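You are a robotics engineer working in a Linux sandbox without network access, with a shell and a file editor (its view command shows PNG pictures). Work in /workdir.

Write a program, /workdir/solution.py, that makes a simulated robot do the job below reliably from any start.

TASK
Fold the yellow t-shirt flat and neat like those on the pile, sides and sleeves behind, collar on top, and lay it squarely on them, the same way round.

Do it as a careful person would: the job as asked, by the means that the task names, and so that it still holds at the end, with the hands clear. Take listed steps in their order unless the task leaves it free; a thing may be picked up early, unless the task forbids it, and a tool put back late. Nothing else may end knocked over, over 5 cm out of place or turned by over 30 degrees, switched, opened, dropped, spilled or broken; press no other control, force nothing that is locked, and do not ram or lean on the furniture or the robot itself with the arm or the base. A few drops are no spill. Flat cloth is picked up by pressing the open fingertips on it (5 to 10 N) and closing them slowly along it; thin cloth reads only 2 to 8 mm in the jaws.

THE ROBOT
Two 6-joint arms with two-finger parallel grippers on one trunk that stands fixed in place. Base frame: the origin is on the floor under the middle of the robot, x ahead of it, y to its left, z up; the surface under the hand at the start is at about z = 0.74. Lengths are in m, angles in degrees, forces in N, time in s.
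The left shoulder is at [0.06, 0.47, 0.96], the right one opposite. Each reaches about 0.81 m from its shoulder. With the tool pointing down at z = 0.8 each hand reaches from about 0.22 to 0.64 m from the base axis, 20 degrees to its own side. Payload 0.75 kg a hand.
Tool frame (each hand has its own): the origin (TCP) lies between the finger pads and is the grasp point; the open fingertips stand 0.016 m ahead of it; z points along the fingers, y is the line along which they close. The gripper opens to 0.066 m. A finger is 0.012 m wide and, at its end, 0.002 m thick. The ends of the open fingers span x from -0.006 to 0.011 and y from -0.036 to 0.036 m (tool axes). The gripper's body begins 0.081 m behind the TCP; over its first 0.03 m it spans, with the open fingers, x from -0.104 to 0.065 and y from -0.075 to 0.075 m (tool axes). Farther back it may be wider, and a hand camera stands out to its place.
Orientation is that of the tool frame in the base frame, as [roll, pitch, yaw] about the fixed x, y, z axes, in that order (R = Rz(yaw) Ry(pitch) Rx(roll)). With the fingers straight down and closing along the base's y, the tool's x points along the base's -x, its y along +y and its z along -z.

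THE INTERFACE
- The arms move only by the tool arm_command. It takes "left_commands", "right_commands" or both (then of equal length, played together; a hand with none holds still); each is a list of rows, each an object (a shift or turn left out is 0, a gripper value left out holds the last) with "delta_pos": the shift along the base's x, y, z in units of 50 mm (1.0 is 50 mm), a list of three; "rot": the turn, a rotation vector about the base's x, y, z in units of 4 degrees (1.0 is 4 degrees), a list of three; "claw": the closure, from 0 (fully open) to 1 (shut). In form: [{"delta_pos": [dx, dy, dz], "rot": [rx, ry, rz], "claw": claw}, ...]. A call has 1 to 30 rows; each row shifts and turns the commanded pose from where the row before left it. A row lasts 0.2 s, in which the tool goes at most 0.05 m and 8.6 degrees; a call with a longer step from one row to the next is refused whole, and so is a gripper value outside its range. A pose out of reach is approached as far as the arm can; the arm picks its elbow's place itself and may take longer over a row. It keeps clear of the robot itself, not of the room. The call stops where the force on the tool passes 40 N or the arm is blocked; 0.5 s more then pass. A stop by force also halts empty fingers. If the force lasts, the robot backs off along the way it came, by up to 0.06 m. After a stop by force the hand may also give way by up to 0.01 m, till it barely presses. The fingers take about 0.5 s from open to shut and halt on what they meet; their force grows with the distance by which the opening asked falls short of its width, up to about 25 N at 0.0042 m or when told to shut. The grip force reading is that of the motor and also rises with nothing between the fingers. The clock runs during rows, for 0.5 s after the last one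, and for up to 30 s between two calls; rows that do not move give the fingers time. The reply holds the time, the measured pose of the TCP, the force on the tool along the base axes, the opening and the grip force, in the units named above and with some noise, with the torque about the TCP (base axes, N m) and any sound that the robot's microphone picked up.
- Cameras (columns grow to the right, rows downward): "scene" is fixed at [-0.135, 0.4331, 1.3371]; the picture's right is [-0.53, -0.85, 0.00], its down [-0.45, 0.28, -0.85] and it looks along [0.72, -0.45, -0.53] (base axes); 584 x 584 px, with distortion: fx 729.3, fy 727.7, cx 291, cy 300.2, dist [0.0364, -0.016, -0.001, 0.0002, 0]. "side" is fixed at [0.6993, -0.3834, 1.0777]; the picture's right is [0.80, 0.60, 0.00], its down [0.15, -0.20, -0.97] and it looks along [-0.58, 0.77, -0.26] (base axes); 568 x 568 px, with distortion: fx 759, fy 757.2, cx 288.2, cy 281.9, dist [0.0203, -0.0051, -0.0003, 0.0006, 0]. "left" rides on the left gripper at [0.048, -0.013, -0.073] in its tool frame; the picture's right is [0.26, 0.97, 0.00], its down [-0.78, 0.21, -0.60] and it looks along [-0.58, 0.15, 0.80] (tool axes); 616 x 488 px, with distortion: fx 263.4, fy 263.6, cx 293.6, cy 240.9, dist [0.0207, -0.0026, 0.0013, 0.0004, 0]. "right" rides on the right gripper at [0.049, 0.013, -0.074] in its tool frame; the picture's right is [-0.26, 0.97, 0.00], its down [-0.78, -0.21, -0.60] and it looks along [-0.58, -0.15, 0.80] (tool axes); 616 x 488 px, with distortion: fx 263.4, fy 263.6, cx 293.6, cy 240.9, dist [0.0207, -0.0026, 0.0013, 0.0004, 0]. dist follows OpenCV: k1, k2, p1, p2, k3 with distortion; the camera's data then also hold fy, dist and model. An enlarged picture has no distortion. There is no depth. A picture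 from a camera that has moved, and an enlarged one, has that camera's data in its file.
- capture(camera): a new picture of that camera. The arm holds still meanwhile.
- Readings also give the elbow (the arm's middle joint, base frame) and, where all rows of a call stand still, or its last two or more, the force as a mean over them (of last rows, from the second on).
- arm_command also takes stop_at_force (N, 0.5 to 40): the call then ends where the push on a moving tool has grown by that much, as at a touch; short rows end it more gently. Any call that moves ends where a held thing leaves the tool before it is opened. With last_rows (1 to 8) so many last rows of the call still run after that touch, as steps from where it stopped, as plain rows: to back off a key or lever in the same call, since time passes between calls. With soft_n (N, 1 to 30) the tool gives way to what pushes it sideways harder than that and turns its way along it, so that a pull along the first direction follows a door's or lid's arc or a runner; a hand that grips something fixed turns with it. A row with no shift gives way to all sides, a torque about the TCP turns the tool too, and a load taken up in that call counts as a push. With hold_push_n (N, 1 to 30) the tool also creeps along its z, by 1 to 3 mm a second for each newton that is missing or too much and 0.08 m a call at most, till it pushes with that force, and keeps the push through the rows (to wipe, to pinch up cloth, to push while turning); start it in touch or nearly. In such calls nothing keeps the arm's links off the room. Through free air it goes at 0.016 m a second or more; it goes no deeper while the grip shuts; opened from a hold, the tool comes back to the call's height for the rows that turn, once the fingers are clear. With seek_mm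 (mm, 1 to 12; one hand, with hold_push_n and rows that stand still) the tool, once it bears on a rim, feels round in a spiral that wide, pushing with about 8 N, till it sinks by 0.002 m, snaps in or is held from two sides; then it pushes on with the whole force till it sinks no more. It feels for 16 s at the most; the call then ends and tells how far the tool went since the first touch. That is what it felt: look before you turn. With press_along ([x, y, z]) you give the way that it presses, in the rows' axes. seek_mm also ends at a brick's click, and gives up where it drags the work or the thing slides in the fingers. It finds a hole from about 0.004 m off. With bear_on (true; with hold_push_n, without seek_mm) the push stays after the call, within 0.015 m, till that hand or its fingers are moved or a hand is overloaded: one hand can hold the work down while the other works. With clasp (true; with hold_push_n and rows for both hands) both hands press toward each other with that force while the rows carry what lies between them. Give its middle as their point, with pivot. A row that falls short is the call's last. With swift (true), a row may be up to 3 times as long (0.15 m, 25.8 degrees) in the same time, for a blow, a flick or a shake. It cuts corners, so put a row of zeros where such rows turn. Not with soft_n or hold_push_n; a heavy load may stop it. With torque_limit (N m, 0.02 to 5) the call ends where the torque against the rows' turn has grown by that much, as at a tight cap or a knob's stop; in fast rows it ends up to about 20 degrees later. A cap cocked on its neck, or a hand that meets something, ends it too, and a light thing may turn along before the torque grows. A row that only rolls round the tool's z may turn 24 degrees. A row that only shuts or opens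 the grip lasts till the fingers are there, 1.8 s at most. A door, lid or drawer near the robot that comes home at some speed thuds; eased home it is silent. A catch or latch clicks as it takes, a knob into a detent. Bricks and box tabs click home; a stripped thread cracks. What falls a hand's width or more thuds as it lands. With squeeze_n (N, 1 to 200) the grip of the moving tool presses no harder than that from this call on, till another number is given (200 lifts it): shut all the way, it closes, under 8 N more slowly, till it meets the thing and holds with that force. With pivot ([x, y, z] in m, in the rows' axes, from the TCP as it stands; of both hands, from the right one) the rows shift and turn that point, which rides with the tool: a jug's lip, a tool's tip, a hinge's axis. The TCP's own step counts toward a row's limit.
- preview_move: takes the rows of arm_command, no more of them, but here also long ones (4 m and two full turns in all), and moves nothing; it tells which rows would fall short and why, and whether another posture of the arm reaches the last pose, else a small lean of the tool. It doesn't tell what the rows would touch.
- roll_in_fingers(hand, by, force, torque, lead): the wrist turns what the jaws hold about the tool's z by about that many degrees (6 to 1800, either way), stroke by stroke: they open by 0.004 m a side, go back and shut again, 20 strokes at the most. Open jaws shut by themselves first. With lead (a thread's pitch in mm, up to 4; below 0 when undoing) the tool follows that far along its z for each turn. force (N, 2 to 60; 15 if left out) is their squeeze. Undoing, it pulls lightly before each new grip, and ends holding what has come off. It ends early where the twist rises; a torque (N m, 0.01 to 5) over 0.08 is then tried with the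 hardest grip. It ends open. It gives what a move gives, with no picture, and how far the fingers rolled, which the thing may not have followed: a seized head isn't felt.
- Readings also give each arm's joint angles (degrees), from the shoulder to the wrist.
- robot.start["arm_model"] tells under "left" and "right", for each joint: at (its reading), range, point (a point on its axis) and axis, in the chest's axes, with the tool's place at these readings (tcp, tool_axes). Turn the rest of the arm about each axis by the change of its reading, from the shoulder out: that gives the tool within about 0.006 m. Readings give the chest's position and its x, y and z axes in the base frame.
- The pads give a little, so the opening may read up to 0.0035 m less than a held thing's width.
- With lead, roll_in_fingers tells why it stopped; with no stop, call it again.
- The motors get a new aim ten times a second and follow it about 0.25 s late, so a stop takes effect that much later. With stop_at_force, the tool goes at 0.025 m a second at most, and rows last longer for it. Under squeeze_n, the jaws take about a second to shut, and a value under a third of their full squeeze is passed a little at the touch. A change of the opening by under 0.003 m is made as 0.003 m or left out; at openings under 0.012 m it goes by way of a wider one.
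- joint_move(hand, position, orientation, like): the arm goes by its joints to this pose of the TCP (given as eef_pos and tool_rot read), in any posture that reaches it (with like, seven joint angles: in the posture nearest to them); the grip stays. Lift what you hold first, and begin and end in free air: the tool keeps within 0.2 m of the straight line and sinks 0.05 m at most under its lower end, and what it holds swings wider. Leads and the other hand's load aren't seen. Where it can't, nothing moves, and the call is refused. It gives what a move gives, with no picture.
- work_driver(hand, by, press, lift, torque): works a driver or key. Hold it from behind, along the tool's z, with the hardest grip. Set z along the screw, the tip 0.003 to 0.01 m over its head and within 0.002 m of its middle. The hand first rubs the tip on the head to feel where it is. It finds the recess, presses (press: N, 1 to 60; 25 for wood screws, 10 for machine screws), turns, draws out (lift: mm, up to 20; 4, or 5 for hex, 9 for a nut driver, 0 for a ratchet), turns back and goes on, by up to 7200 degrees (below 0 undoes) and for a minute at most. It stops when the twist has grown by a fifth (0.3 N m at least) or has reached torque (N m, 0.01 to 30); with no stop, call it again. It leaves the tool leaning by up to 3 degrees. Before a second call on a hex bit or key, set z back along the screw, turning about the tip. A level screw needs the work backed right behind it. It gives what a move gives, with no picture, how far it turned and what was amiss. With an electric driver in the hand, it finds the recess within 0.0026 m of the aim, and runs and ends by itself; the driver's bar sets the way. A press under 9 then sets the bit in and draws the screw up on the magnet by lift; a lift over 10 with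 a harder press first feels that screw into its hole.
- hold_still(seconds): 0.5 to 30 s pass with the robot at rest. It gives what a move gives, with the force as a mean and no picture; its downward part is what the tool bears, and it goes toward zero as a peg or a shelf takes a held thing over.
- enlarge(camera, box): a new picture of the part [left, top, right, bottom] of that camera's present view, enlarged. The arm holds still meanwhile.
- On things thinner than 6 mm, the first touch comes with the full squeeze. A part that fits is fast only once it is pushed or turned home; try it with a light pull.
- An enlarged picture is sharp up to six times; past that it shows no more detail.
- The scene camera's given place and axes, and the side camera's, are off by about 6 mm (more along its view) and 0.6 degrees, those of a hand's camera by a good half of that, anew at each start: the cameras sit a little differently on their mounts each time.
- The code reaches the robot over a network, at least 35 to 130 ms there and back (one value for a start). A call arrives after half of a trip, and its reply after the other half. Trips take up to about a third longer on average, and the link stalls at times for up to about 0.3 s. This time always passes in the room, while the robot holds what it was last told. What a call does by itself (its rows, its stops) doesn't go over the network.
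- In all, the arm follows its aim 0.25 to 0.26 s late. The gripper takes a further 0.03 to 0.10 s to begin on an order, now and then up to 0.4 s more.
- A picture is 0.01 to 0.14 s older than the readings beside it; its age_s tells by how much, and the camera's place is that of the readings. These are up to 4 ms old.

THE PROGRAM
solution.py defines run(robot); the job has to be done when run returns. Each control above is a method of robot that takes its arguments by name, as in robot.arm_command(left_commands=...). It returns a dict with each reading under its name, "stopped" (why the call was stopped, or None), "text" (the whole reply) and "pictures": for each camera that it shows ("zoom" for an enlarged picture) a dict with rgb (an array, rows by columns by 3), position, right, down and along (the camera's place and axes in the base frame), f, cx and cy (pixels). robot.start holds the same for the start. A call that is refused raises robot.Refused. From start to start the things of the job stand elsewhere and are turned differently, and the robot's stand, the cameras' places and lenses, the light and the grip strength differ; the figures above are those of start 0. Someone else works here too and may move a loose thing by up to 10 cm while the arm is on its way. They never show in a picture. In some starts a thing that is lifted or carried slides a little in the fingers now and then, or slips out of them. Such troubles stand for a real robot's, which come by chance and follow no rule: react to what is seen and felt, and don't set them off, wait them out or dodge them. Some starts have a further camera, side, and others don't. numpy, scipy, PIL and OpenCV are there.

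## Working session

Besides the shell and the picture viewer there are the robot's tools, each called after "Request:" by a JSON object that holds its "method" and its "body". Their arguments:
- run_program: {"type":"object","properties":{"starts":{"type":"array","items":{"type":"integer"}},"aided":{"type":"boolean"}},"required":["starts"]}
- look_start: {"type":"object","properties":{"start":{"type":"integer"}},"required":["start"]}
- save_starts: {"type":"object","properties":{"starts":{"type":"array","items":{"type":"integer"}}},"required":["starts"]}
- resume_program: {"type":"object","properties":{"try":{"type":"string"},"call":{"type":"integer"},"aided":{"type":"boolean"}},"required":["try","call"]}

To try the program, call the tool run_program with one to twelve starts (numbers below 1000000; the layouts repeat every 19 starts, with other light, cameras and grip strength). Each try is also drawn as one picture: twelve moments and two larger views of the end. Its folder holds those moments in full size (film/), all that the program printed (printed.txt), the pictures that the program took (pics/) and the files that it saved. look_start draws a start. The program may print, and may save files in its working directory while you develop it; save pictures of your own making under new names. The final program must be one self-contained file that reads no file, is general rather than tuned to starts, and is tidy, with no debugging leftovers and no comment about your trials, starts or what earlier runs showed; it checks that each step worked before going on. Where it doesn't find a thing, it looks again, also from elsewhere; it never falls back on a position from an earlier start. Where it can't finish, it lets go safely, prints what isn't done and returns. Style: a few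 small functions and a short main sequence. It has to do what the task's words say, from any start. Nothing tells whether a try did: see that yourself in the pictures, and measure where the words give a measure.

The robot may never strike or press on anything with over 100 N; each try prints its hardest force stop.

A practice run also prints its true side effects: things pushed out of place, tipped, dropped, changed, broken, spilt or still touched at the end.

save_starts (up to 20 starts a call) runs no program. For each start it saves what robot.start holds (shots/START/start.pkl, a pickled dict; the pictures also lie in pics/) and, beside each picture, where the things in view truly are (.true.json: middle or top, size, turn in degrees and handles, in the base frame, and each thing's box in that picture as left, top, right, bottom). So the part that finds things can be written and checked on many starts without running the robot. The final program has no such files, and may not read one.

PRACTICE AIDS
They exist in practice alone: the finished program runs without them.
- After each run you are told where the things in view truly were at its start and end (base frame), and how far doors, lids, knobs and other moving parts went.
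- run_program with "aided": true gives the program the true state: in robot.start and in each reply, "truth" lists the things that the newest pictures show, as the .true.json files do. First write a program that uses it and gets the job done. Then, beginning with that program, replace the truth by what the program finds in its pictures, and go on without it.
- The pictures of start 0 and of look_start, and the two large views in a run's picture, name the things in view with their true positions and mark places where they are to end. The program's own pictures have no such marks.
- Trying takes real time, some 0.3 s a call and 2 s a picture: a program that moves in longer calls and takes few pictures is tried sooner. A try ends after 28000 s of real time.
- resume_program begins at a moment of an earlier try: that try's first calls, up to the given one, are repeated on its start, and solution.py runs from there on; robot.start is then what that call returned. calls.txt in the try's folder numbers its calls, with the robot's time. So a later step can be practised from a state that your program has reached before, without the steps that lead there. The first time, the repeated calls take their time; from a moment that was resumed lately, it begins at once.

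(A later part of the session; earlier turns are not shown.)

```bash
cd /workdir; cat src/a_base.py
```

```text
"""Fold the yellow t-shirt like those on the pile and lay it on them.

The shirt is lifted by one fold line and laid face down, the other side is folded in, the hem is
folded up, and the parcel is turned over onto the pile. The hand cameras measure before each step.
Lengths are in m and angles in degrees. On the shirt, u runs from the hem to the collar, v to the left.
"""
import cv2
import numpy as np
from scipy.optimize import least_squares
from scipy.spatial.transform import Rotation as Rot

HANDS = ("left", "right")
SIDE = {"left": 1, "right": -1}
SHOULDER = {"left": np.array([0.06, 0.47, 0.96]), "right": np.array([0.06, -0.47, 0.96])}
TABLE = 0.74
TIP = 0.016                 # fingertips ahead of the TCP
OPEN = 0.066
WRIST, WRIST_REACH = 0.216, 0.58
DOWN = [0, 0, -1]

HALF_OUTLINE = np.array([(0, 0.166), (0.261, 0.166), (0.246, 0.203), (0.341, 0.262), (0.398, 0.168),
                         (0.439, 0.064), (0.450, 0.056), (0.439, 0.033), (0.435, 0)])
OUTLINE = np.vstack([HALF_OUTLINE, HALF_OUTLINE[-2::-1] * [1, -1]])
HALF_WIDTH, LENGTH = 0.166, 0.45
PILE_LENGTH, PILE_WIDTH, PILE_HEIGHT = 0.229, 0.189, 0.042

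CELL, MAP_CORNER, MAP_SHAPE = 0.002, np.array([0.1, -0.8]), (400, 750)
FINGERS = [[(-1.3, 0.18), (-0.36, -0.22), (-0.2, -0.12), (-0.37, 1), (-1.3, 1)],
           [(0.25, -0.4), (1.3, -0.43), (1.3, 1), (0.78, 1), (0.25, -0.19)]]   # in the right camera's view


class Failed(Exception):
    """The job can't be finished."""


class Interrupted(Exception):
    """A move ended early, or the shirt no longer lies where it was measured."""


def unit(heading):
    return np.array([np.cos(np.radians(heading)), np.sin(np.radians(heading))])


def heading_of(vector):
    return np.degrees(np.arctan2(vector[1], vector[0]))


class Frame:
    """A place and a heading on the table."""

    def __init__(self, origin, heading):
        self.origin, self.heading = np.array(origin[:2], float), heading
        self.axes = np.array([unit(heading), unit(heading + 90)])

    def at(self, u, v, height=0.0):
        return np.r_[self.origin + np.array([u, v]) @ self.axes, TABLE + height]

    def local(self, points):
        return (np.asarray(points)[..., :2] - self.origin) @ self.axes.T

    def shifted(self, u, v):
        return Frame(self.at(u, v), self.heading)


# ---------------------------------------------------------------- moving

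def pose(point, yaw, lean=(0, 0)):
    """Fingertips at a point, pointing down, turned by yaw and leaning by so many degrees toward x and y."""
    return np.r_[point, yaw, lean].astype(float)


def rotation(p):
    return Rot.from_rotvec([p[5], -p[4], 0], degrees=True) * Rot.from_euler("yz", [180, p[3]], degrees=True)


def in_reach(hand, p, way=None):
    """The pose, leaning away from the shoulder (along a way, if given) as far as the arm needs."""
    out = p[:2] - SHOULDER[hand][:2]
    way = out / np.linalg.norm(out) if way is None else way * np.sign(way @ out)
    p = p.copy()
    for _ in range(50):
        if np.linalg.norm(p[:3] - WRIST * rotation(p).apply([0, 0, 1]) - SHOULDER[hand]) <= WRIST_REACH:
            break
        p[4:] += way
    return p


def raised(key, by):
    return {h: p + [0, 0, by, 0, 0, 0] for h, p in key.items()}


class Arms:
    """Moves the hands through true poses, allowing for what their readings are off by."""

    def __init__(self, robot):
        self.robot, self.now = robot, robot.start
        self.model = robot.start["arm_model"]
        self.error = {h: np.zeros(10) for h in HANDS}   # four joint angles, TCP shift, camera shift
        self.aim, self.pose = {}, {}
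        for h in HANDS:
            self.settle(h)

    def axes(self, hand):
        """Present axes of the joints that turn the arm, bend it, roll the forearm and roll the tool."""
        turn, axes, model = Rot.identity(), [], self.model[hand]
        for axis, at, angle in zip(model["axis"], model["at"], self.now[hand + "_joint angles"]):
            axes.append(turn.apply(axis))
            turn = Rot.from_rotvec(axes[-1] * (angle - at), degrees=True) * turn
        return np.array(axes)[[0, 1, 4, 6]]

    def place(self, hand):
        """Where the fingertips are."""
        turn = Rot.from_euler("xyz", self.now[hand + "_tool_rot"], degrees=True)
        turn = Rot.from_rotvec(self.error[hand][:4] @ self.axes(hand)) * turn
        return self.now[hand + "_eef_pos"] + self.error[hand][4:7] + turn.apply([0, 0, TIP])

    def width(self, hand):
        return self.now[hand + "_grip_width"]

    def settle(self, hand):
        """Go on from where the hand is read to be."""
        turn = Rot.from_euler("xyz", self.now[hand + "_tool_rot"], degrees=True)
        self.aim[hand] = np.array(self.now[hand + "_eef_pos"]), turn
        z = turn.apply([0, 0, 1])
        p = pose(self.place(hand), 0, unit(heading_of(z)) * np.degrees(np.arccos(min(-z[2], 1))))
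        yaw = (rotation(p).inv() * turn).as_rotvec(degrees=True)[2]
        last = self.pose[hand][3] if hand in self.pose else 0
        p[3] = last + (180 - yaw - last) % 360 - 180
        self.pose[hand] = p

    def send(self, rows, **options):
        self.now = self.robot.arm_command(**{h + "_commands": r for h, r in rows.items()}, **options)
        if self.now["stopped"] or "out of reach" in self.now["text"]:
            for h in rows:
                self.settle(h)
            raise Interrupted(self.now["stopped"] or "a pose was out of reach")

    def row(self, hand, p, opening):
        place = p[:3] - rotation(p).apply([0, 0, TIP]) - self.error[hand][4:7]
        turn = Rot.from_rotvec(-self.error[hand][:4] @ self.axes(hand)) * rotation(p)
        (last_place, last_turn), self.aim[hand], self.pose[hand] = self.aim[hand], (place, turn), p
        shift, spin = place - last_place, (turn * last_turn.inv()).as_rotvec(degrees=True)
        return {"delta_pos": (shift / 0.05).tolist(), "rot": (spin / 4).tolist(),
                **({} if opening is None else {"claw": 1 - opening / OPEN})}

    def move(self, *keys, step=0.045, opening=None, **options):
        """Go through keys, each a pose for every hand that moves."""
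        rows = {h: [] for h in keys[0]}
        for key in keys:
            ends = {h: (self.pose[h], in_reach(h, p)) for h, p in key.items()}
            count = max(int(max(np.linalg.norm((b - a)[:3]) / step, np.linalg.norm((b - a)[3:]) / 7)) + 1
                        for a, b in ends.values())
            for h, (a, b) in ends.items():
                rows[h] += [self.row(h, a + (b - a) * (i + 1) / count, opening) for i in range(count)]
        rows = split_long(rows)
        for i in range(0, len(rows[h]), 30):
            self.send({h: r[i:i + 30] for h, r in rows.items()}, **options)

    def trim(self, key, axes=(1, 1, 0), within=0.002):
        """Make up for what the soft joints leave between the hands and their poses."""
        for _ in range(2):
            miss = {h: (p[:3] - self.place(h)) * axes for h, p in key.items()}
            if max(np.linalg.norm(m) for m in miss.values()) < within:
                break
            self.move({h: self.pose[h] + np.r_[m, 0, 0, 0] for h, m in miss.items()})

    def press(self, hands, force, row=None, count=1):
        self.send({h: [row or {}] * count for h in hands}, hold_push_n=force, press_along=DOWN)
        self.level(hands)

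    def level(self, hands):
        """Go on from the height that pressing has led to."""
        for h in hands:
            self.aim[h][0][2] = self.now[h + "_eef_pos"][2]
            self.pose[h][2] = self.place(h)[2]

    def touch(self, hands, force):
        """Creep down till the fingers bear on what is under them."""
        for count in (4, 2, 2, 2, 2):
            before = {h: self.place(h)[2] for h in hands}
            self.press(hands, force, count=count)
            if all(before[h] - self.place(h)[2] < 0.0015 and self.now[h + "_wrist_force"][2] > force for h in hands):
                break

    def rise(self, hands, by, **options):
        self.move(raised({h: self.pose[h] for h in hands}, by), **options)


def split_long(rows):
    """The same rows, each halved where one hand's is longer than a row may be."""
    out = {h: [] for h in rows}
    for both in zip(*rows.values()):
        parts = 1 + int(max(max(np.linalg.norm(r["delta_pos"]), np.linalg.norm(r["rot"]) / 2.1) for r in both))
        for h, r in zip(rows, both):
            out[h] += [{**r, **{k: [x / parts for x in r[k]] for k in ("delta_pos", "rot")}}] * parts
    return out


# ---------------------------------------------------------------- seeing

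class View:
    """A hand camera's picture, sorted by colour, with the readings that go with it."""

    def __init__(self, arms, hand):
        self.hand, self.axes, self.tcp = hand, arms.axes(hand), np.array(arms.now[hand + "_eef_pos"])
        picture = arms.robot.capture(camera=hand)["pictures"][hand]
        self.position = np.array(picture["position"])
        self.frame = np.array([picture[k] for k in ("right", "down", "along")])
        self.lens = np.array([[picture["f"], 0, picture["cx"]], [0, picture.get("fy", picture["f"]), picture["cy"]], [0, 0, 1]])
        self.dist = np.array(picture.get("dist", np.zeros(5)), float)
        r, g, b = cv2.split(np.log(cv2.GaussianBlur(picture["rgb"].astype(np.float32), (0, 0), 0.8) + 6))
        fingers = np.zeros(r.shape, np.uint8)
        for finger in FINGERS:
            corners = np.array(finger) * [-SIDE[hand], 1] * picture["f"] + self.lens[:2, 2]
            cv2.fillPoly(fingers, [corners.astype(np.int32)], 1)
        yellow = (g - b > 0.45) & (g - b - 1.4 * (r - g) > 0.25)
        red = (r - g > 0.5) & (r - 2 * g + b > 0.35)
        teal = g - r > 0.35
        wood = (g - b > 0.14) & (r - g > 0.12) & (r > np.log(45)) & ~yellow & ~red
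        self.colour = {"yellow": yellow, "red": red}
        self.other = {"yellow": (wood | teal) & (fingers == 0), "red": (wood | teal) & (fingers == 0)}

    def camera(self, error):
        """The camera's true place and axes."""
        turn = Rot.from_rotvec(error[:4] @ self.axes)
        place = self.tcp + error[4:7] + turn.apply(self.position - self.tcp + error[7:] @ self.frame)
        return place, turn.apply(self.frame)

    def edge_rays(self):
        """Rays, in the camera's axes, to where yellow cloth borders on the table."""
        mask = cv2.morphologyEx(self.colour["yellow"].astype(np.uint8), cv2.MORPH_OPEN, np.ones((3, 3), np.uint8))
        found = cv2.findContours(mask, cv2.RETR_EXTERNAL, cv2.CHAIN_APPROX_NONE)[0]
        pixels = [np.zeros((0, 2))]
        for line in (c[:, 0].astype(float) for c in found if cv2.contourArea(c) > 200):
            out = (np.roll(line, -3, 0) - np.roll(line, 3, 0))[:, ::-1] * [-1, 1]
            out /= np.linalg.norm(out, axis=1, keepdims=True) + 1e-9
            col, row = np.round(line + 5 * out).astype(int).T + 6
            pixels.append((line + 0.5 * out)[np.pad(self.other["yellow"], 6)[row, col]])
        pixels = np.vstack(pixels)[::6]
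        if not len(pixels):
            return np.zeros((0, 3))
        return np.c_[cv2.undistortPoints(pixels[:, None], self.lens, self.dist)[:, 0], np.ones(len(pixels))]

    def votes(self, error, colour, height):
        """A map of the plane at this height: above 0 where it shows the colour, below where it doesn't."""
        place, frame = self.camera(error)
        x, y = (np.indices(MAP_SHAPE, np.float32).T * CELL + (MAP_CORNER - place[:2]).astype(np.float32)).T
        drop = TABLE + height - place[2]
        right, down, along = (a[0] * x + a[1] * y + a[2] * drop for a in frame)
        a, b = right / np.maximum(along, 1e-3), down / np.maximum(along, 1e-3)
        r2 = np.minimum(a * a + b * b, 4)
        bulge = 1 + self.dist[0] * r2 + self.dist[1] * r2 * r2
        col, row = (np.clip(c * bulge * self.lens[i, i] + self.lens[i, 2], -9, 9999).astype(np.float32)
                    for i, c in enumerate((a, b)))
        seen = self.colour[colour].astype(np.float32) - self.other[colour]
        return cv2.remap(seen, col, row, cv2.INTER_LINEAR) * (drop ** 2 / (drop ** 2 + x * x + y * y)) ** 4


class Patch:
    """The largest patch of a colour in some views, as seen from above."""

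    def __init__(self, arms, views, colour, height):
        self.colour, self.height = colour, height
        votes = sum(v.votes(arms.error[v.hand], colour, height) for v in views)
        mask = cv2.morphologyEx((votes > 0).astype(np.uint8), cv2.MORPH_OPEN, np.ones((3, 3), np.uint8))
        found = cv2.findContours(mask, cv2.RETR_EXTERNAL, cv2.CHAIN_APPROX_NONE)[0]
        line = max(found, key=cv2.contourArea, default=np.zeros((1, 1, 2), np.int32))
        self.mask = cv2.drawContours(np.zeros_like(mask), [line], -1, 1, cv2.FILLED)
        self.area = self.mask.sum() * CELL ** 2
        self.centre = np.argwhere(self.mask).mean(0) * CELL + MAP_CORNER
        self.clear = (votes < 0).astype(np.uint8) & (1 - self.mask)
        sure = cv2.dilate(self.clear, np.ones((7, 7), np.uint8))[line[:, 0, 1], line[:, 0, 0]] > 0
        self.edge = line[sure, 0, ::-1] * CELL + MAP_CORNER
        self.whole = self.area > 0.015 and sure.mean() > 0.85

    def moved(self, arms, views):
        """Whether newer views show the patch's edge elsewhere."""
        votes = sum(v.votes(arms.error[v.hand], self.colour, self.height) for v in views)
        margin = np.ones((13, 13), np.uint8)
        wrong = (votes > 0.1) & (cv2.erode(self.clear, margin) == 1) | (votes < -0.1) & (cv2.erode(self.mask, margin) == 1)
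        return wrong.sum() * CELL ** 2 > 0.0006


def outside(points, polygon=OUTLINE):
    """How far each point lies outside the polygon."""
    sides = np.roll(polygon, -1, 0) - polygon
    off = points[:, None] - polygon
    off = off - np.clip((off * sides).sum(2) / (sides ** 2).sum(1), 0, 1)[..., None] * sides
    nearest = np.linalg.norm(off, axis=2).argmin(1)
    off, side = off[np.arange(len(points)), nearest], sides[nearest]
    return np.linalg.norm(off, axis=1) * np.sign(side[:, 0] * off[:, 1] - side[:, 1] * off[:, 0])


def fit_shirt(patch, heading, folds=()):
    """The shirt's frame (at the hem's middle), its folds (right, left, near end) and the misfit."""
    points = patch.edge[::3]

    def misfit(x):
        u, v = (uv := Frame(x, x[2]).local(points)).T
        return np.max([outside(uv)] + [past - at for past, at in zip((-v, v, -u), x[3:])], axis=0)

    u, v = Frame((0, 0), heading).local(points).T
    middle = v.min() + folds[0] if len(folds) else (v.min() + v.max()) / 2
    start = np.r_[Frame((0, 0), heading).at(u.max() - LENGTH, middle)[:2], heading, folds]
    scale = [0.01, 0.01, 2] + [0.01] * len(folds)
    x = least_squares(lambda x: np.r_[misfit(x), 0.05 * (x - start)[3:]], start, x_scale=scale, loss="soft_l1", f_scale=0.003).x
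    return Frame(x, x[2]), x[3:], np.percentile(np.abs(misfit(x)), 90)


def calibrate(arms, sightings):
    """Find what each hand's readings are off by, from (frame, views) of the shirt lying open."""
    spread = np.tile(np.r_[np.radians([1.5, 1.5, 2.5, 2.5]), [0.003] * 3, 0.003, 0.003, 0.007], 2)
    seen = [(i, v, v.edge_rays()) for i, (_, views) in enumerate(sightings) for v in views]

    def misfit(x):
        error, out = dict(zip(HANDS, (x[:20] * spread).reshape(2, 10))), []
        for i, view, rays in seen:
            (place, frame), shirt = view.camera(error[view.hand]), sightings[i][0]
            du, dv, turn = x[20 + 3 * i:23 + 3 * i]
            rays = rays @ frame
            ahead = rays * ((TABLE + 0.003 - place[2]) / np.minimum(rays[:, 2:], -0.05))
            uv = Frame(shirt.at(du / 100, dv / 100), shirt.heading + turn).local(place + ahead)
            out.append(outside(uv) / np.linalg.norm(ahead, axis=1) / 0.012)
        return np.concatenate(out)

    def cost(x, soft):
        off = misfit(x)
        return np.r_[off / (1 + (off / soft) ** 2) ** 0.25, x[:20], x[20:] / 20]

    x = np.zeros(20 + 3 * len(sightings))
    for soft in (3, 0.4):
        x = least_squares(cost, x, args=(soft,), max_nfev=8).x
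    arms.error = dict(zip(HANDS, (x[:20] * spread).reshape(2, 10)))
    return np.percentile(np.abs(misfit(x)), 80) * 0.012
```

```bash
cd /workdir; cat src/b_steps.py
```

```text
def fit_box(patch, heading):
    """The frame (at its middle), length and width of the rectangle that fits a patch."""
    points = patch.edge[::2]

    def misfit(x):
        return (np.abs(Frame(x, x[2]).local(points)) - x[3:] / 2).max(1)

    turn = min(range(-45, 45, 2), key=lambda t: np.ptp(Frame((0, 0), heading + t).local(points), axis=0).prod())
    start = np.r_[patch.centre, heading + turn, np.ptp(Frame((0, 0), heading + turn).local(points), axis=0)]
    x = least_squares(misfit, start, x_scale=[0.01, 0.01, 2, 0.01, 0.01], loss="soft_l1", f_scale=0.002).x
    box = Frame(x, x[2])
    box.length, box.width = x[3:]
    return box


def corner(patch, frame, way):
    """The (u, v) of the patch's outermost point in a way."""
    points = frame.local(patch.edge)
    return points[np.argmax(points @ way)]


# ---------------------------------------------------------------- looking

SHIRT_LANES = {"left": 0.2, "right": -0.1}


def scan(arms, lanes):
    """Pictures from three stops along a lane (its y) for each hand named."""
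    stops = [(0.33, -12), (0.40, -3), (0.47, 6)]
    if np.mean([arms.pose[h][0] for h in lanes]) > 0.4:
        stops.reverse()
    return [view for x, lean in stops
            for view in look(arms, {h: pose((x, y, 1.095), -20 * SIDE[h], (lean, 0)) for h, y in lanes.items()})]


def look(arms, key):
    arms.move(key, key, opening=OPEN)
    return [View(arms, h) for h in key]


def find(arms, colour, height, lanes=SHIRT_LANES):
    """The patch of a colour and the views of it; looks from other lanes where it isn't seen whole."""
    views = []
    for shift in (0, -0.08, 0.08):
        views += scan(arms, {h: y + shift for h, y in lanes.items()})
        patch = Patch(arms, views, colour, height)
        if patch.whole:
            return patch, views
    raise Failed("the %s t-shirt isn't in full view" % colour)


def find_open_shirt(arms, sightings):
    """Measure the shirt as it lies open, and with it the hands' own errors."""
    patch, views = find(arms, "yellow", 0.003)
    if not sightings:
        views += look(arms, {h: pose((0.42, 0.07 + 0.23 * SIDE[h], 1.07), -80 * SIDE[h], (2, -10 * SIDE[h])) for h in HANDS})
    shirt = min((fit_shirt(patch, heading) for heading in range(-150, 181, 30)), key=lambda fit: fit[2])[0]
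    sightings.append((shirt, views))
    error = calibrate(arms, sightings)
    patch = Patch(arms, views, "yellow", 0.003)
    shirt, _, misfit = fit_shirt(patch, shirt.heading)
    note("open", shirt=shirt, misfit=misfit, error=error, patch=patch)
    return shirt, patch


def find_box(arms, colour, height, heading, lanes=SHIRT_LANES):
    """The rectangle that a patch of this colour fills, and the patch."""
    patch, _ = find(arms, colour, height, lanes)
    box = fit_box(patch, heading)
    note({0.006: "strip", 0.014: "parcel"}.get(height, "pile" if colour == "red" else "result"), shirt=box, length=box.length, width=box.width, patch=patch)
    return box, patch


# ---------------------------------------------------------------- handling

def approach(arms, key, patch, opening, force):
    """Set the fingertips down on the cloth, if it still lies where it was seen."""
    if patch.moved(arms, look(arms, raised(key, 0.08))):
        raise Interrupted("the shirt has been moved")
    arms.move(raised(key, 0.004), opening=opening)
    arms.trim(key)
    arms.touch(key, force)


def pinch(arms, key, patch, opening, force=5, least=0.0012, steps=()):
    approach(arms, key, patch, opening, force)
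    for width in steps:
        arms.press(key, force, {"claw": 1 - width / OPEN}, 4)
    arms.press(key, force, {"claw": 1})
    note("pinch", widths=[arms.width(h) for h in key], miss=[arms.place(h) - key[h][:3] for h in key])
    if min(arms.width(h) for h in key) < least:
        raise Interrupted("the fingers missed the cloth")


def let_go(arms, hands, opening, away):
    """Open a little, then draw the fingers out up and away."""
    start = {h: arms.pose[h] for h in hands}
    arms.move({h: p + np.r_[0.2 * away, 0, 0, 0, 0] for h, p in start.items()}, step=0.0015, opening=opening)
    arms.move({h: p + np.r_[away, 0.04, 0, 0, 0] for h, p in start.items()},
              {h: p + np.r_[away, 0.1, 0, 0, 0] for h, p in start.items()}, step=0.025)


def slide(arms, patch, keys, opening):
    """Set the fingertips down at the first key and draw them through the others, pressing lightly."""
    approach(arms, keys[0], patch, opening, 3)
    arms.move(*[{h: np.r_[p[:2], arms.pose[h][2], p[3:]] for h, p in key.items()} for key in keys[1:]],
              hold_push_n=3, press_along=DOWN)
    note("slid", z=[arms.place(h)[2] for h in keys[0]], f=[arms.now[h + "_wrist_force"] for h in keys[0]])
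    arms.level(keys[0])
    arms.rise(keys[0], 0.1)


def drag(arms, patch, start, goal, handles, yaws, opening):
    """Turn and shift the cloth from one frame to another under both hands, which keep it taut."""
    shift, turn = goal.origin - start.origin, goal.heading - start.heading
    keys = []
    for part in np.linspace(0, 1, int(max(abs(turn) / 4, np.linalg.norm(shift) / 0.02)) + 2):
        frame, taut = Frame(start.origin + part * shift, start.heading + part * turn), 1 + 0.013 * min(1, 4 * part)
        keys.append({h: pose(frame.at(*taut * np.array(handles[h]), patch.height), frame.heading + yaws[h]) for h in HANDS})
    slide(arms, patch, keys, opening)


def push(arms, patch, pile, goal):
    """Push the pile toward a goal by the foot of one edge, with the right hand's open fingers."""
    turn = goal.heading - pile.heading
    way = Frame(pile.origin, pile.heading + turn / 2).local(goal.origin)
    axis = int(abs(way[1]) > min(abs(way[0]), 0.04))
    ahead, far = np.eye(2)[axis] * np.sign(way[axis]), abs(way[axis])
    aside = np.array([-ahead[1], ahead[0]])
    slant, turn = np.clip(way @ aside / far, -V["slant"], V["slant"]), np.clip(turn, -180 * far, 180 * far)
    half = np.array([PILE_LENGTH, PILE_WIDTH]) / 2
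    offset = -half[axis] * slant - 0.08 ** 2 * np.radians(turn) / far       # where the push has to bear
    spot = -half[axis] * ahead + np.clip(offset, 0.04 - half[1 - axis], half[1 - axis] - 0.04) * aside
    lean = np.clip((pile.at(*spot)[0] - 0.27) * 250, 0, 18) if ahead[0] > 0 else 18

    def key(frame, gap):
        return {"right": in_reach("right", pose(frame.at(*spot - gap * ahead), frame.heading + heading_of(ahead), lean * ahead @ frame.axes), ahead @ frame.axes)}

    frames, count = [pile], int(far / 0.015) + 1
    for _ in range(count):
        step = Frame(frames[-1].origin, frames[-1].heading + turn / count / 2).at(*(ahead + slant * aside) * far / count)
        frames.append(Frame(step, frames[-1].heading + turn / count))
    note("push", axis=ahead, far=far, slant=slant, turn=turn, spot=spot, goal=frames[-1])
    slide(arms, patch, [key(pile, 0.03)] + [key(frame, 0) for frame in frames] + [key(frames[-1], 0.035)], OPEN)
    return frames[-1]


def pat(arms, spots, yaws, opening=OPEN):
    """Press the cloth flat with the fingertips, each hand at its spots."""
    keys = [{h: pose(point + [0, 0, up], yaws[h]) for h, point in zip(spots, points)}
            for points in zip(*spots.values()) for up in (0.05, 0.01, 0, 0, 0.04, 0.07)]
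    arms.move(keys[0], opening=opening)
    arms.move(*keys[1:])


def both(frame, u, half, height, yaw, tip, lean):
    """The hands side by side across a frame that heads away from the robot, leaning toward each other."""
    return {h: in_reach(h, pose(frame.at(u, SIDE[h] * half, height), frame.heading + SIDE[h] * yaw,
                                np.array([tip, -SIDE[h] * lean]) @ frame.axes), frame.axes[0]) for h in HANDS}


# ---------------------------------------------------------------- the steps

def square_up(arms):
    """Slide the open shirt to where both hands reach its left fold line."""
    goal, sightings = Frame((0.47, 0.07), 35), []
    for _ in range(4):
        shirt, patch = find_open_shirt(arms, sightings)
        middle = shirt.shifted(0.22, 0)
        if np.linalg.norm(middle.origin - goal.origin) < 0.025 and abs(middle.heading - goal.heading) < 6:
            break
        hem = next(u for u in np.arange(-0.17, 0, 0.005) if middle.at(u, -0.05)[0] > 0.275)
        drag(arms, patch, middle, goal, {"left": (0.09, 0.16), "right": (hem, -0.05)}, {"left": -30, "right": 0}, OPEN)
    return shirt, patch


LAID = Frame((0.60, 0.04), 82)      # the first fold line, when the shirt lies face down
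FOLD = 0.092


def fold_first_side(arms, shirt, patch):
    """Lift the shirt by its left fold line and lay it face down, with that side on its back."""
    ends = {"left": 0.403, "right": 0.022}
    half = (ends["left"] - ends["right"]) / 2 + 0.002

    def line(frame, height):
        return {h: pose(frame.at(SIDE[h] * half, 0, height), frame.heading) for h in HANDS}

    pinch(arms, {h: pose(shirt.at(u, FOLD, 0.003), shirt.heading) for h, u in ends.items()}, patch, 0.045, 6, 0.0027)
    start = shirt.at(ends["right"] + half, FOLD)
    arms.move(line(Frame(start + [0.02, -0.07, 0], shirt.heading + 20), 0.145), line(Frame((0.35, 0.07), 75), 0.305),
              line(LAID.shifted(0, 0.385), 0.36), step=0.04)
    arms.trim(line(LAID.shifted(0, 0.385), 0.36), axes=(0, 0, 1), within=0.008)
    note("hang", widths=[arms.width(h) for h in HANDS])
    arms.move(*[line(LAID.shifted(0, back), height) for back, height in ((0.33, 0.32), (0.03, 0.042), (0, 0.012))], step=0.03)
    note("laid", widths=[arms.width(h) for h in HANDS])
    let_go(arms, HANDS, 0.025, -0.008 * LAID.axes[1])


def fold_second_side(arms):
    """Take the sleeve and the hem's corner and fold that side over the back."""
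    patch, _ = find(arms, "yellow", 0.004)
    shirt, folds, misfit = fit_shirt(patch, LAID.heading, [FOLD])
    bite, inset, tip = {"in": (0.034, 0.016, 0), "edge": (0.034, 0.003, 3), "small": (0.024, 0.008, 2)}[V["pinch"]]
    held = {"left": corner(patch, shirt, (0.2, 1)) + (-0.006, -inset), "right": corner(patch, shirt, (-1, 1)) + (0.016, -min(inset, 0.008))}
    note("one side", shirt=shirt, folds=folds, misfit=misfit, held=held, patch=patch)
    fold = np.clip(2 * FOLD - 0.002 - folds[0], 0.08, 0.1) + bite / 2

    def arc(angle):
        across, up = unit(angle)
        return {h: pose(shirt.at(u, fold + (v - fold) * across, 0.004 + 0.8 * (v - fold) * up + 0.012 * angle / 180), shirt.heading,
                        -tip * shirt.axes[1]) for h, (u, v) in held.items()}

    pinch(arms, arc(0), patch, bite)
    arms.move(*[arc(angle) for angle in range(15, 181, 15)], step=0.025)
    note("over", widths=[arms.width(h) for h in HANDS], miss=[arms.place(h) - arms.pose[h][:3] for h in HANDS])
    let_go(arms, HANDS, 0.025, -0.02 * shirt.axes[1])


def crease_sides(arms):
    strip, _ = find_box(arms, "yellow", 0.006, LAID.heading)
    v = strip.width / 2 - 0.009
    spots = [(-0.17, v), (-0.148, v), (-0.126, v), (-0.06, v), (-0.145, -v), (-0.167, -v)]
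    pat(arms, {"right": [strip.at(u, v, -V["crease"]) for u, v in spots],
               "left": [strip.at(u, v, -V["crease"]) for u, v in [(0.07, v), (0.092, v), (0.114, v), (0.155, v), (0.12, -v), (0.15, -v)]]},
        dict.fromkeys(HANDS, strip.heading - 90))


def turn_strip(arms):
    """Slide the strip round till its collar is near the robot, between the hands."""
    goal, heading = Frame((0.417, 0.02), 180), LAID.heading
    for _ in range(3):
        strip, patch = find_box(arms, "yellow", 0.006, heading)
        if np.linalg.norm(strip.origin - goal.origin) < 0.02 and abs(strip.heading - goal.heading) < 7:
            break
        drag(arms, patch, strip, Frame(goal.origin, goal.heading + (2 if heading < 100 else 0)), {"left": (0.125, 0), "right": (-0.125, 0)}, {"left": -90, "right": -180}, 0.01)
        heading = goal.heading
    return strip, patch


def fold_hem_up(arms, strip, patch):
    """Lift the hem by its sides, which draws the collar along, and lay it just short of the collar."""
    left, right = (strip.at(*corner(patch, strip, (-1, -SIDE[h]))) for h in HANDS)
    hem = Frame((left + right) / 2, strip.heading - 180)
    half = np.ptp(hem.local([left, right])[:, 1]) / 2 - V["inset"]
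    roll, tip = V["roll"], 27
    pinch(arms, both(hem, -0.018, half, 0.004, 0, 15, V["lean"]), patch, 0.036, least=0, steps=V["steps"])
    half += 0.002

    def key(back, height, part, out=0):
        return both(hem, -0.018 - back, half + out, height, -roll * part, tip, V["lean"] + (27 - V["lean"]) * min(1, 4 * part))

    arms.move(key(0.02, 0.115, 0.25), key(0.05, 0.255, 0.5), step=0.04)
    note("hem up", hem=hem, widths=[arms.width(h) for h in HANDS], miss=[arms.place(h) - arms.pose[h][:3] for h in HANDS])
    end = 0.05 + 0.275 - 0.055
    arms.move(*[key(end - short, height, part) for short, height, part in
                ((0.2, 0.215, 0.55), (0.135, 0.185, 0.65), (0.075, 0.14, 0.75), (0.02, 0.07, 0.9), (0, 0.028, 1))], step=0.028)
    note("hem over", widths=[arms.width(h) for h in HANDS], miss=[arms.place(h) - arms.pose[h][:3] for h in HANDS])
    arms.move(key(end, 0.028, 1, 0.004), step=0.0015, opening=0.028)
    arms.move(key(end, 0.04, 1, 0.04), key(end, 0.13, 1, 0.06), step=0.025)


def move_pile(arms, goal, near, colour, height, within):
    for _ in range(4):
        pile, patch = find_box(arms, colour, height, near.heading, {"right": near.origin[1]})
        if np.linalg.norm(pile.origin - goal.origin) < within and abs(pile.heading - goal.heading) < 10:
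            break
        near = push(arms, patch, pile, goal)
    return pile


def lay_on_pile(arms, pile):
    """Lift the parcel by its fold, set its collar on the pile's and draw it over, face up."""
    box, patch = find_box(arms, "yellow", 0.014, 0)
    fold = box.length / 2 - 0.012
    half = box.width / 2 - 0.016
    pinch(arms, both(box, fold, half, 0.008, -90, -5, 30), patch, 0.04, least=0)
    half += 0.002

    def key(frame, u, height):
        return both(frame, u, half, height, -90, 0, 30)

    arms.move(key(box, fold - 0.025, 0.1), key(box, fold - 0.08, 0.19), key(box, fold - 0.1, 0.3), step=0.035)
    note("parcel up", widths=[arms.width(h) for h in HANDS], miss=[arms.place(h) - arms.pose[h][:3] for h in HANDS])
    top, end = PILE_HEIGHT, 0.012 - pile.length / 2
    arms.move(key(pile, 0.125, top + 0.255), step=0.03)
    arms.move(key(pile, 0.125, top + 0.215), step=0.03)
    arms.trim(key(pile, 0.125, top + 0.215), axes=(1, 1, 1), within=0.008)
    note("above pile", widths=[arms.width(h) for h in HANDS], miss=[arms.place(h) - key(pile, 0.125, top + 0.215)[h][:3] for h in HANDS])
    arms.move(key(pile, 0.105, top + 0.185), key(pile, 0, top + 0.125), key(pile, end + 0.035, top + 0.05), step=0.025)
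    note("pile mid", miss=[arms.place(h) - arms.pose[h][:3] for h in HANDS])
    arms.move({h: p + np.r_[arms.pose[h][:3] - arms.place(h), 0, 0, 0] * [1, 1, 0.5, 0, 0, 0] for h, p in key(pile, end, top + 0.014).items()}, step=0.02)
    note("on pile", widths=[arms.width(h) for h in HANDS], miss=[arms.place(h) - key(pile, end, top + 0.014)[h][:3] for h in HANDS])
    let_go(arms, HANDS, 0.03, -0.02 * pile.axes[0])
    arms.move(REST)


REST = {"left": pose((0.36, 0.3, 1.05), -20)}


def run(robot):
    arms = Arms(robot)
    shirt, patch = square_up(arms)
    fold_first_side(arms, shirt, patch)
    fold_second_side(arms)
    if V["crease"] is not None:
        crease_sides(arms)
    strip, patch = turn_strip(arms)
    fold_hem_up(arms, strip, patch)
    box, _ = find_box(arms, "yellow", 0.014, 0)
    arms.move(REST)
    if V["ppat"]:
        pat(arms, {"right": [box.at(box.length / 2 - 0.014, v, 0.002) for v in (-0.048, -0.02, 0.015, 0.048)]}, {"right": box.heading})
        arms.rise(["right"], 0.05)
    red = "red", PILE_HEIGHT - 0.006
    home, patch = find_box(arms, *red, 0, {"right": -0.4})
    goal = Frame((0.355, box.at(0, -box.width / 2)[1] - 0.12), 3)
    pile = move_pile(arms, goal, push(arms, patch, home, goal), *red, 0.022)
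    lay_on_pile(arms, pile)
    yellow = "yellow", PILE_HEIGHT + 0.016
    box, _ = find_box(arms, *yellow, pile.heading, {"right": pile.origin[1]})
    pat(arms, {"right": [box.at(0.016 - box.length / 2, v, PILE_HEIGHT + 0.004) for v in (-0.048, -0.02, 0.015, 0.048)]}, {"right": box.heading})
    arms.rise(["right"], 0.05)
    move_pile(arms, home, pile, *yellow, 0.02)
```

```bash
cd /workdir; cat src/z_dev.py; cat src/v1.py; cat dev/fake.py
```

```text
# ================================================================ dev hooks
import time, pickle, traceback
np.set_printoptions(precision=4, suppress=True, linewidth=200)
V = {}
STARTS = {(-0.135, 0.433, 1.337): 0, (0.104, -0.346, 1.463): 1, (0.295, 0.436, 1.262): 2, (0.626, 0.333, 1.431): 3, (0.745, -0.169, 1.359): 4, (0.698, 0.015, 1.47): 5, (0.296, 0.51, 1.328): 6, (-0.202, 0.481, 1.74): 7, (0.699, -0.052, 1.463): 8, (-0.073, 0.449, 1.241): 9, (0.745, 0.256, 1.363): 10, (0.75, 0.187, 1.454): 11, (0.647, 0.498, 1.273): 12, (0.768, 0.128, 1.384): 13, (-0.015, 0.282, 1.442): 14, (0.724, 0.203, 1.372): 15, (-0.164, -0.468, 1.236): 16, (0.592, 0.421, 1.353): 17, (0.786, 0.131, 1.397): 18, (-0.153, 0.357, 1.328): 19, (0.739, 0.252, 1.375): 20, (0.647, 0.19, 1.41): 21, (0.741, -0.275, 1.35): 22, (0.729, -0.186, 1.401): 23, (0.671, -0.462, 1.378): 24, (0.709, -0.184, 1.435): 25, (0.696, 0.234, 1.448): 26, (0.739, -0.128, 1.428): 27, (0.63, 0.427, 1.291): 28, (0.698, -0.374, 1.247): 29, (0.63, -0.318, 1.339): 30, (0.32, 0.558, 1.271): 31, (0.763, 0.085, 1.392): 32, (0.61, -0.315, 1.464): 33, (0.697, 0.106, 1.44): 34, (-0.019, -0.347, 1.444): 35, (-0.086, 0.422, 1.265): 36, (0.638, 0.364, 1.422): 37, (0.087, -0.34, 1.39): 38}
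_log = open('log.txt', 'w')
_print = print
def print(*a): _print(*a, file=_log, flush=True)
DEV = {'n': 0, 'calls': 0, 'short': []}
_vi, _pi, _ai, _send = View.__init__, Patch.__init__, Arms.__init__, Arms.send
class Spy:
    def __init__(s, robot): s.robot = robot; s.start = robot.start
    def __getattr__(s, k):
        f = getattr(s.robot, k)
        def g(**kw):
            r = f(**kw); DEV['calls'] += 1; DEV['last'] = r
            if 'truth' in r and r['truth']: DEV['truth'] = r['truth']
            if k == 'arm_command':
                for l in r['text'].split('\n'):
                    if l.strip() and not l.startswith(('t:', 'left_', 'right_', 'chest', 'left joints', 'right joints', 'pictures', 'truth')): print('   NOTE', l[:240])
            return r
        return g
def _view(s, arms, hand):
    _vi(s, arms, hand); s.rgb = DEV['last']['pictures'][hand]['rgb']
def _patch(s, arms, views, colour, height):
    _pi(s, arms, views, colour, height); s.views = views
def _arms(s, robot):
    _ai(s, Spy(robot)); DEV['arms'] = s
View.__init__, Patch.__init__, Arms.__init__ = _view, _patch, _arms
def ortho(patch, frame, half, res=0.001):
    arms = DEV['arms']; u, v = np.meshgrid(np.arange(half, -half, -res), np.arange(half, -half, -res), indexing='ij')
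    X = np.dstack([frame.origin + np.dstack([u, v]) @ frame.axes, u * 0 + TABLE + patch.height])
    acc = np.zeros(u.shape + (3,)); W = np.zeros(u.shape) + 1e-12
    for w in patch.views:
        place, F = w.camera(arms.error[w.hand]); d = X - place; c = d @ F.T; a = c[..., :2] / np.maximum(c[..., 2:], 1e-3)
        r2 = np.minimum((a * a).sum(2), 4)[..., None]; px = np.clip(a * (1 + w.dist[0] * r2 + w.dist[1] * r2 * r2) * w.lens[[0, 1], [0, 1]] + w.lens[:2, 2], -9, 9999).astype(np.float32)
        ok = cv2.erode((w.colour['yellow'] | w.colour['red'] | w.other['red'] | (w.rgb.max(2) > 90)).astype(np.uint8), np.ones((3, 3)))
        k = cv2.remap(ok.astype(np.float32), px, None, cv2.INTER_LINEAR) ** 8 * (d[..., 2] ** 2 / (d * d).sum(2)) ** 24
        acc += k[..., None] * cv2.remap(w.rgb, px, None, cv2.INTER_CUBIC); W += k
    return (acc / W[..., None]).clip(0, 255).astype(np.uint8)[:, :, ::-1].copy()
def fmt(v):
    if isinstance(v, Frame): return '(%.3f %.3f %.1f)' % (*v.origin, v.heading)
    if isinstance(v, dict): return fmt(list(v.values()))
    return str(np.round(np.array(v, float), 4).tolist()).replace(' ', '')
SNAP = ('hem up', 'hem over', 'parcel up', 'above pile', 'pile mid', 'on pile')
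def note(tag, patch=None, **k):
    arms = DEV['arms']; DEV['n'] += 1
    print('#%d t%.0f %s:' % (DEV['calls'], arms.now['t'], tag), *['%s=%s' % (a, fmt(b)) for a, b in k.items()])
    if tag == 'open': print('   ERR', fmt(arms.error))
    if patch is not None:
        small = tag in ('pile', 'parcel', 'result'); half, res = (0.16, 0.0008) if small else (0.3, 0.0015)
        f = Frame(patch.centre, k['shirt'].heading + (180 if tag == 'parcel' else 0)); im = ortho(patch, f, half, res)
        for q in ((half - f.local(patch.edge[::3])) / res).astype(int):
            if 0 <= q.min() and q.max() < len(im): im[q[0], q[1]] = (255, 255, 0)
        cv2.imwrite('map_%02d_%s.png' % (DEV['n'], tag.replace(' ', '_')), im)
    if tag in SNAP:
        for cam in ('scene', 'side'):
            if cam in arms.robot.start['pictures']: cv2.imwrite('cam_%s_%02d_%s.jpg' % (cam, DEV['n'], tag.replace(' ', '_')), arms.robot.capture(camera=cam)['pictures'][cam]['rgb'][:, :, ::-1])
    if tag in HAND_SNAP:
        for cam in HANDS: cv2.imwrite('cam_%s_%02d_%s.jpg' % (cam, DEV['n'], tag.replace(' ', '_')), arms.robot.capture(camera=cam)['pictures'][cam]['rgb'][30:330, 150:450, ::-1])
    for t in DEV.get('truth', []):
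        if 'yellow' in t['name'] and (patch is not None and patch.colour == 'yellow' or tag in SNAP): print('   TRUE', fmt(t['own_corners'][:2]), 'gap %.3f' % np.linalg.norm(np.subtract(*t['own_corners'][:2])), 'sl', fmt(t['own_corners'][2:]), 'neck', fmt(t['neck']), 'top', t['top_z'])
    if tag in ('pile', 'result'): print('   PILE', [(t['centre'][:2], t['yaw'] + 90) for t in DEV.get('truth', []) if 'folded' in t['name']])
HAND_SNAP = ()
_run = run
def run(robot):
    t0 = time.time()
    try: DEV['start'] = STARTS.get(tuple(round(float(x), 3) for x in robot.start['pictures']['scene']['position']))
    except Exception: DEV['start'] = None
    if 'variants' in globals(): V.update(variants(DEV['start']))
    print('V', V)
    try: (dev_run if 'dev_run' in globals() else _run)(robot)
    except Exception as e: print(traceback.format_exc()[-1500:]); _print('EXC', repr(e)[:100])
    print('wall %.0f' % (time.time() - t0))
def variants(n):
    S=[2,7,8,11,13,15,18,0,4,5,10,17]; i=S.index(n) if n in S else 0
    return dict(pinch=['edge','small'][i%2],crease=[0,0,None,0,0.006,None,0.006,0,0.006,0,0.006,0][i],roll=[130,130,130,0,130,130,0,130,130,130,130,70][i],
        ppat=i%3!=0,lean=[13,20][i//2%2],steps=[(),(0.02,)][i//4%2 or i//2%2],inset=[0.008,0.012,0.005][i%3],slant=[0.5,0.35][i%2])
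import sys,pickle,runpy,os,numpy as np,cv2,json
from scipy.spatial.transform import Rotation as Rot
import ik
os.makedirs('/tmp/fk',exist_ok=True); os.chdir('/tmp/fk')
g=runpy.run_path('/workdir/solution.py'); g=g['run'].__globals__; Frame=g['Frame']; O=g['OUTLINE']
class Fake:
    class Refused(Exception): pass
    def __init__(s,n):
        S=s.start=pickle.load(open(f'/workdir/shots/{n}/start.pkl','rb')); s.S=dict(S); s.t=0; S['pictures']={k:S['pictures'][k] for k in ('left','right','scene')}
        s.p={h:np.array(S[h+'_eef_pos']) for h in g['HANDS']}; s.R={h:Rot.from_euler('xyz',S[h+'_tool_rot'],degrees=True) for h in s.p}; s.R0=dict(s.R); s.p0=dict(s.p)
        s.q={h:np.array(S[h+'_joint angles'])[ik.J] for h in s.p}; s.w={h:0.066 for h in s.p}; s.Q={h:[] for h in s.p}
        T={t['name']:t for c in ('scene','side','left','right') if os.path.exists(f'/workdir/shots/{n}/pics/000_{c}.true.json') for t in json.load(open(f'/workdir/shots/{n}/pics/000_{c}.true.json'))['things']}
        y=T['yellow t-shirt']; oc=np.array(y['own_corners']); hem=(oc[0]+oc[1])/2; s.shape(Frame(hem,g['heading_of'](y['neck']-hem)))
        r=T.get('folded red t-shirt',{'centre':[0.5,-0.4],'yaw':-90}); s.pile=Frame(r['centre'],[v for k,v in r.items() if 'yaw' in k or 'turn' in k][0]+90)
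    def shape(s,F,a=1,b=1,c=-1,z=0.003): s.sh=(F,a,b,c,z)
    def arm_command(s,**k):
        n=0
        for h in s.p:
            for r in k.get(h+'_commands',[]):
                d=np.array(r.get('delta_pos',[0,0,0]))*0.05; w=np.array(r.get('rot',[0,0,0]))*4; assert np.linalg.norm(d)<=0.05 and np.linalg.norm(w)<=8.6
                s.p[h]=s.p[h]+d; s.R[h]=Rot.from_rotvec(w,degrees=True)*s.R[h]
                if 'claw' in r: assert 0<=r['claw']<=1; s.w[h]=max(0.0045,0.066*(1-r['claw']))
                s.q[h],e=ik.ik(h,s.p[h],s.R[h],s.q[h]); s.Q[h].append(s.q[h])
                if e>0.002 or (s.q[h]<[-175,-104,2,-175,-105,-175]).any() or (s.q[h]>[175,70,178,175,126,175]).any(): print('   IK',getattr(s,'tag',''),h,s.p[h].round(3),s.q[h].round(0),round(e,3))
            n=max(n,len(k.get(h+'_commands',[])))
        assert 1<=n<=30; json.dumps(k); s.t+=0.2*n+0.6; o=dict(t=s.t,stopped=None,text='')
        for h in s.p: o.update({h+'_eef_pos':s.p[h].tolist(),h+'_tool_rot':s.R[h].as_euler('xyz',degrees=True).tolist(),h+'_wrist_force':[0,0,9],h+'_grip_width':s.w[h],h+'_joint angles':np.insert(s.q[h],2,0).tolist()})
        return o
    def capture(s,camera):
        h=camera; P=dict(s.start['pictures'][h]); T=s.R[h]*s.R0[h].inv(); P['position']=s.p[h]+T.apply(P['position']-s.p0[h]); P['dist']=np.zeros(5)
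        for k in ('right','down','along'): P[k]=T.apply(P[k])
        r,c=np.indices((488,616)); D=((c-P['cx'])/P['f'])[...,None]*P['right']+((r-P['cy'])/P['f'])[...,None]*P['down']+P['along']
        im=np.zeros((488,616,3),np.uint8)+np.uint8([125,80,50])
        for (F,a,b,c0,z),col in (((s.pile.shifted(-0.3355,0),0.0945,0.0945,0.221,0.036),(180,60,55)),(s.sh,(215,160,50))):
            uv=F.local(P['position']+D*((0.74+z-P['position'][2])/np.minimum(D[...,2:],-0.05)))
            m=np.zeros((600,600),np.uint8); cv2.fillPoly(m,[((O+[0.05,0.3])*1000).astype(np.int32)],1); px=((uv+[0.05,0.3])*1000).astype(np.float32)
            im[(cv2.remap(m,px,None,0)>0)&(uv[...,1]>-a)&(uv[...,1]<b)&(uv[...,0]>c0)]=col
        P['rgb']=im; return {'pictures':{h:P}}
g['SNAP']=(); rb=Fake(int(sys.argv[1])); note0=g['note']; drag0=g['drag']; on=[0]
def drag(arms,patch,start,goal,*a,**k):
    drag0(arms,patch,start,goal,*a,**k); F=rb.sh[0]; o=goal.at(*start.local(F.origin)); rb.shape(Frame(o,F.heading+goal.heading-start.heading),*rb.sh[1:])
def note(tag,**k):
    note0(tag,**k); F=rb.sh[0]; rb.tag=tag
    if tag=='laid': rb.shape(g['LAID'].shifted(-0.212,0.082),0.09)
    if tag=='over': rb.shape(F,0.09,0.09)
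    if tag=='hem over': rb.shape(F.shifted(-0.097,0),0.09,0.09,0.222,0.012)
    if tag=='push': on.append(k['goal'])
    if tag=='slid' and len(on)>1: rb.pile=on.pop()
    if tag=='on pile': on[0]=1
    if on[0]: rb.shape(rb.pile.shifted(-0.3375,0),0.097,0.097,0.22,0.058)
g['note']=note; g['drag']=drag
g['run'](rb)
for h in rb.Q: print(h,np.min(rb.Q[h],0).round(0),np.max(rb.Q[h],0).round(0),'t',round(rb.t))
```

```bash
cd /workdir/dev; cat ik.py; sed -i "s/^            n=max(n,len(k.get(h+'_commands',\[\])))/                if s.q[h][4]<14 and os.environ.get('SING'): print('   SING',getattr(s,'tag',''),h,s.p[h].round(3),s.q[h].round(0))\n            n=max(n,len(k.get(h+'_commands',[])))/" fake.py; SING=1 python fake.py 2 | head -40
```

```text
import pickle, numpy as np
from lib0 import *
M=pickle.load(open('/workdir/shots/0/start.pkl','rb'))['arm_model']
J=[0,1,3,4,5,6]
def fk(h,q):
    m=M[h]; R=Rot.identity(); t=np.zeros(3); ax=[];pt=[]
    for j,qq in zip(J,q):
        a=R.apply(m['axis'][j]); p=R.apply(m['point'][j])+t; ax.append(a); pt.append(p)
        r=Rot.from_rotvec(a/np.linalg.norm(a)*np.radians(qq-m['at'][j])); R=r*R; t=r.apply(t-p)+p
    return R.apply(m['tcp'])+t+[0,0,0.96], R*Rot.from_matrix(np.array(m['tool_axes']).T), np.array(ax), np.array(pt)+[0,0,0.96]
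def ik(h,p,R,q=None):
    q=np.array([M[h]['at'][j] for j in J] if q is None else q,float)
    for _ in range(200):
        P,Q,ax,pt=fk(h,q); e=np.r_[p-P,0.2*(R*Q.inv()).as_rotvec()]
        if np.linalg.norm(e)<2e-4: break
        Jm=np.vstack([np.cross(ax,P-pt).T,0.2*ax.T]); d=np.degrees(np.linalg.solve(Jm.T@Jm+1e-5*np.eye(6),Jm.T@e))
        q+=d*min(1,8/np.abs(d).max())
    return q,np.linalg.norm(e)
if __name__=='__main__':
    q=None
    for p,t in [((0.38,-0.1,0.76),20),((0.38,-0.12,0.82),35),((0.37,-0.2,0.83),45),((0.37,-0.3,0.83),45),((0.36,-0.42,0.81),45),((0.23,-0.65,0.81),45),((0.5,-0.61,0.81),45)]:
        q,e=ik('right',np.array(p),ori(0,t,90),q); print(p,t,q.round(0),round(e,4))
   SING hem up left [0.395 0.111 0.876] [ 48.  16. 115. -17.  11. -37.]
   SING hem up left [0.382 0.111 0.859] [ 50.  18. 117. -31.   8. -26.]
   SING hem up left [0.368 0.11  0.841] [ 52.  19. 120. -58.   6.  -2.]
   SING hem up left [0.354 0.11  0.824] [ 54.  21. 122. -93.   7.  30.]
   SING hem up left [0.344 0.11  0.803] [  55.   23.  124. -121.    9.   53.]
   SING hem up left [0.334 0.109 0.782] [  56.   27.  125. -136.   12.   62.]
   SING hem up right [ 0.388 -0.071  0.859] [ 52.  22. 109. -16.  11. -42.]
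   SING hem up right [ 0.374 -0.071  0.841] [ 53.  23. 112. -31.   8. -31.]
   SING hem up right [ 0.36  -0.072  0.824] [ 55.  25. 114. -59.   6.  -7.]
   SING hem up right [ 0.35  -0.072  0.803] [ 56.  27. 116. -99.   6.  28.]
   SING hem up right [ 0.34  -0.072  0.782] [  58.   30.  117. -126.    8.   50.]
   SING hem over left [0.334 0.111 0.782] [  56.   26.  125. -136.   12.   62.]
   SING hem over left [0.334 0.112 0.782] [  56.   26.  125. -137.   12.   63.]
   SING hem over left [0.334 0.113 0.782] [  56.   26.  125. -138.   12.   64.]
   SING hem over right [ 0.34  -0.074  0.782] [  57.   30.  117. -127.    8.   50.]
   SING hem over right [ 0.34  -0.075  0.782] [  57.   30.  118. -128.    8.   51.]
   SING hem over right [ 0.34  -0.076  0.782] [  57.   30.  118. -129.    8.   52.]
   SING hem over left [0.333 0.131 0.788] [  54.   24.  129. -145.   12.   69.]
   SING hem over left [0.333 0.149 0.794] [  52.   21.  132. -152.   12.   75.]
   SING hem over left [0.333 0.154 0.816] [  52.   16.  133. -142.    9.   65.]
   SING hem over left [0.332 0.159 0.839] [  51.   12.  133. -120.    6.   41.]
   SING hem over left [0.332 0.164 0.861] [ 51.   7. 133. -73.   5.  -6.]
   SING hem over left [0.332 0.169 0.884] [ 50.   3. 133. -36.   7. -44.]
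   SING hem over right [ 0.341 -0.094  0.788] [  55.   27.  121. -139.    8.   61.]
   SING hem over right [ 0.342 -0.112  0.794] [  54.   24.  125. -149.    8.   70.]
   SING hem over right [ 0.342 -0.117  0.816] [  53.   20.  126. -134.    5.   54.]
   SING hem over right [ 0.342 -0.122  0.839] [ 53.  16. 126. -92.   4.  11.]
   SING hem over right [ 0.342 -0.127  0.861] [ 52.  12. 126. -40.   5. -41.]
   SING hem over right [ 0.342 -0.132  0.884] [ 51.   8. 126. -20.   8. -62.]
   SING hem over left [0.332 0.171 0.897] [ 49.   1. 131. -14.  13. -60.]
left [  21.  -17.   45. -152.    5.  -80.] [ 71.  63. 133.  37. 112. 155.] t 213
right [ -46.  -18.   45. -149.    4. -152.] [ 70.  65. 150.  65. 112. 149.] t 213
```

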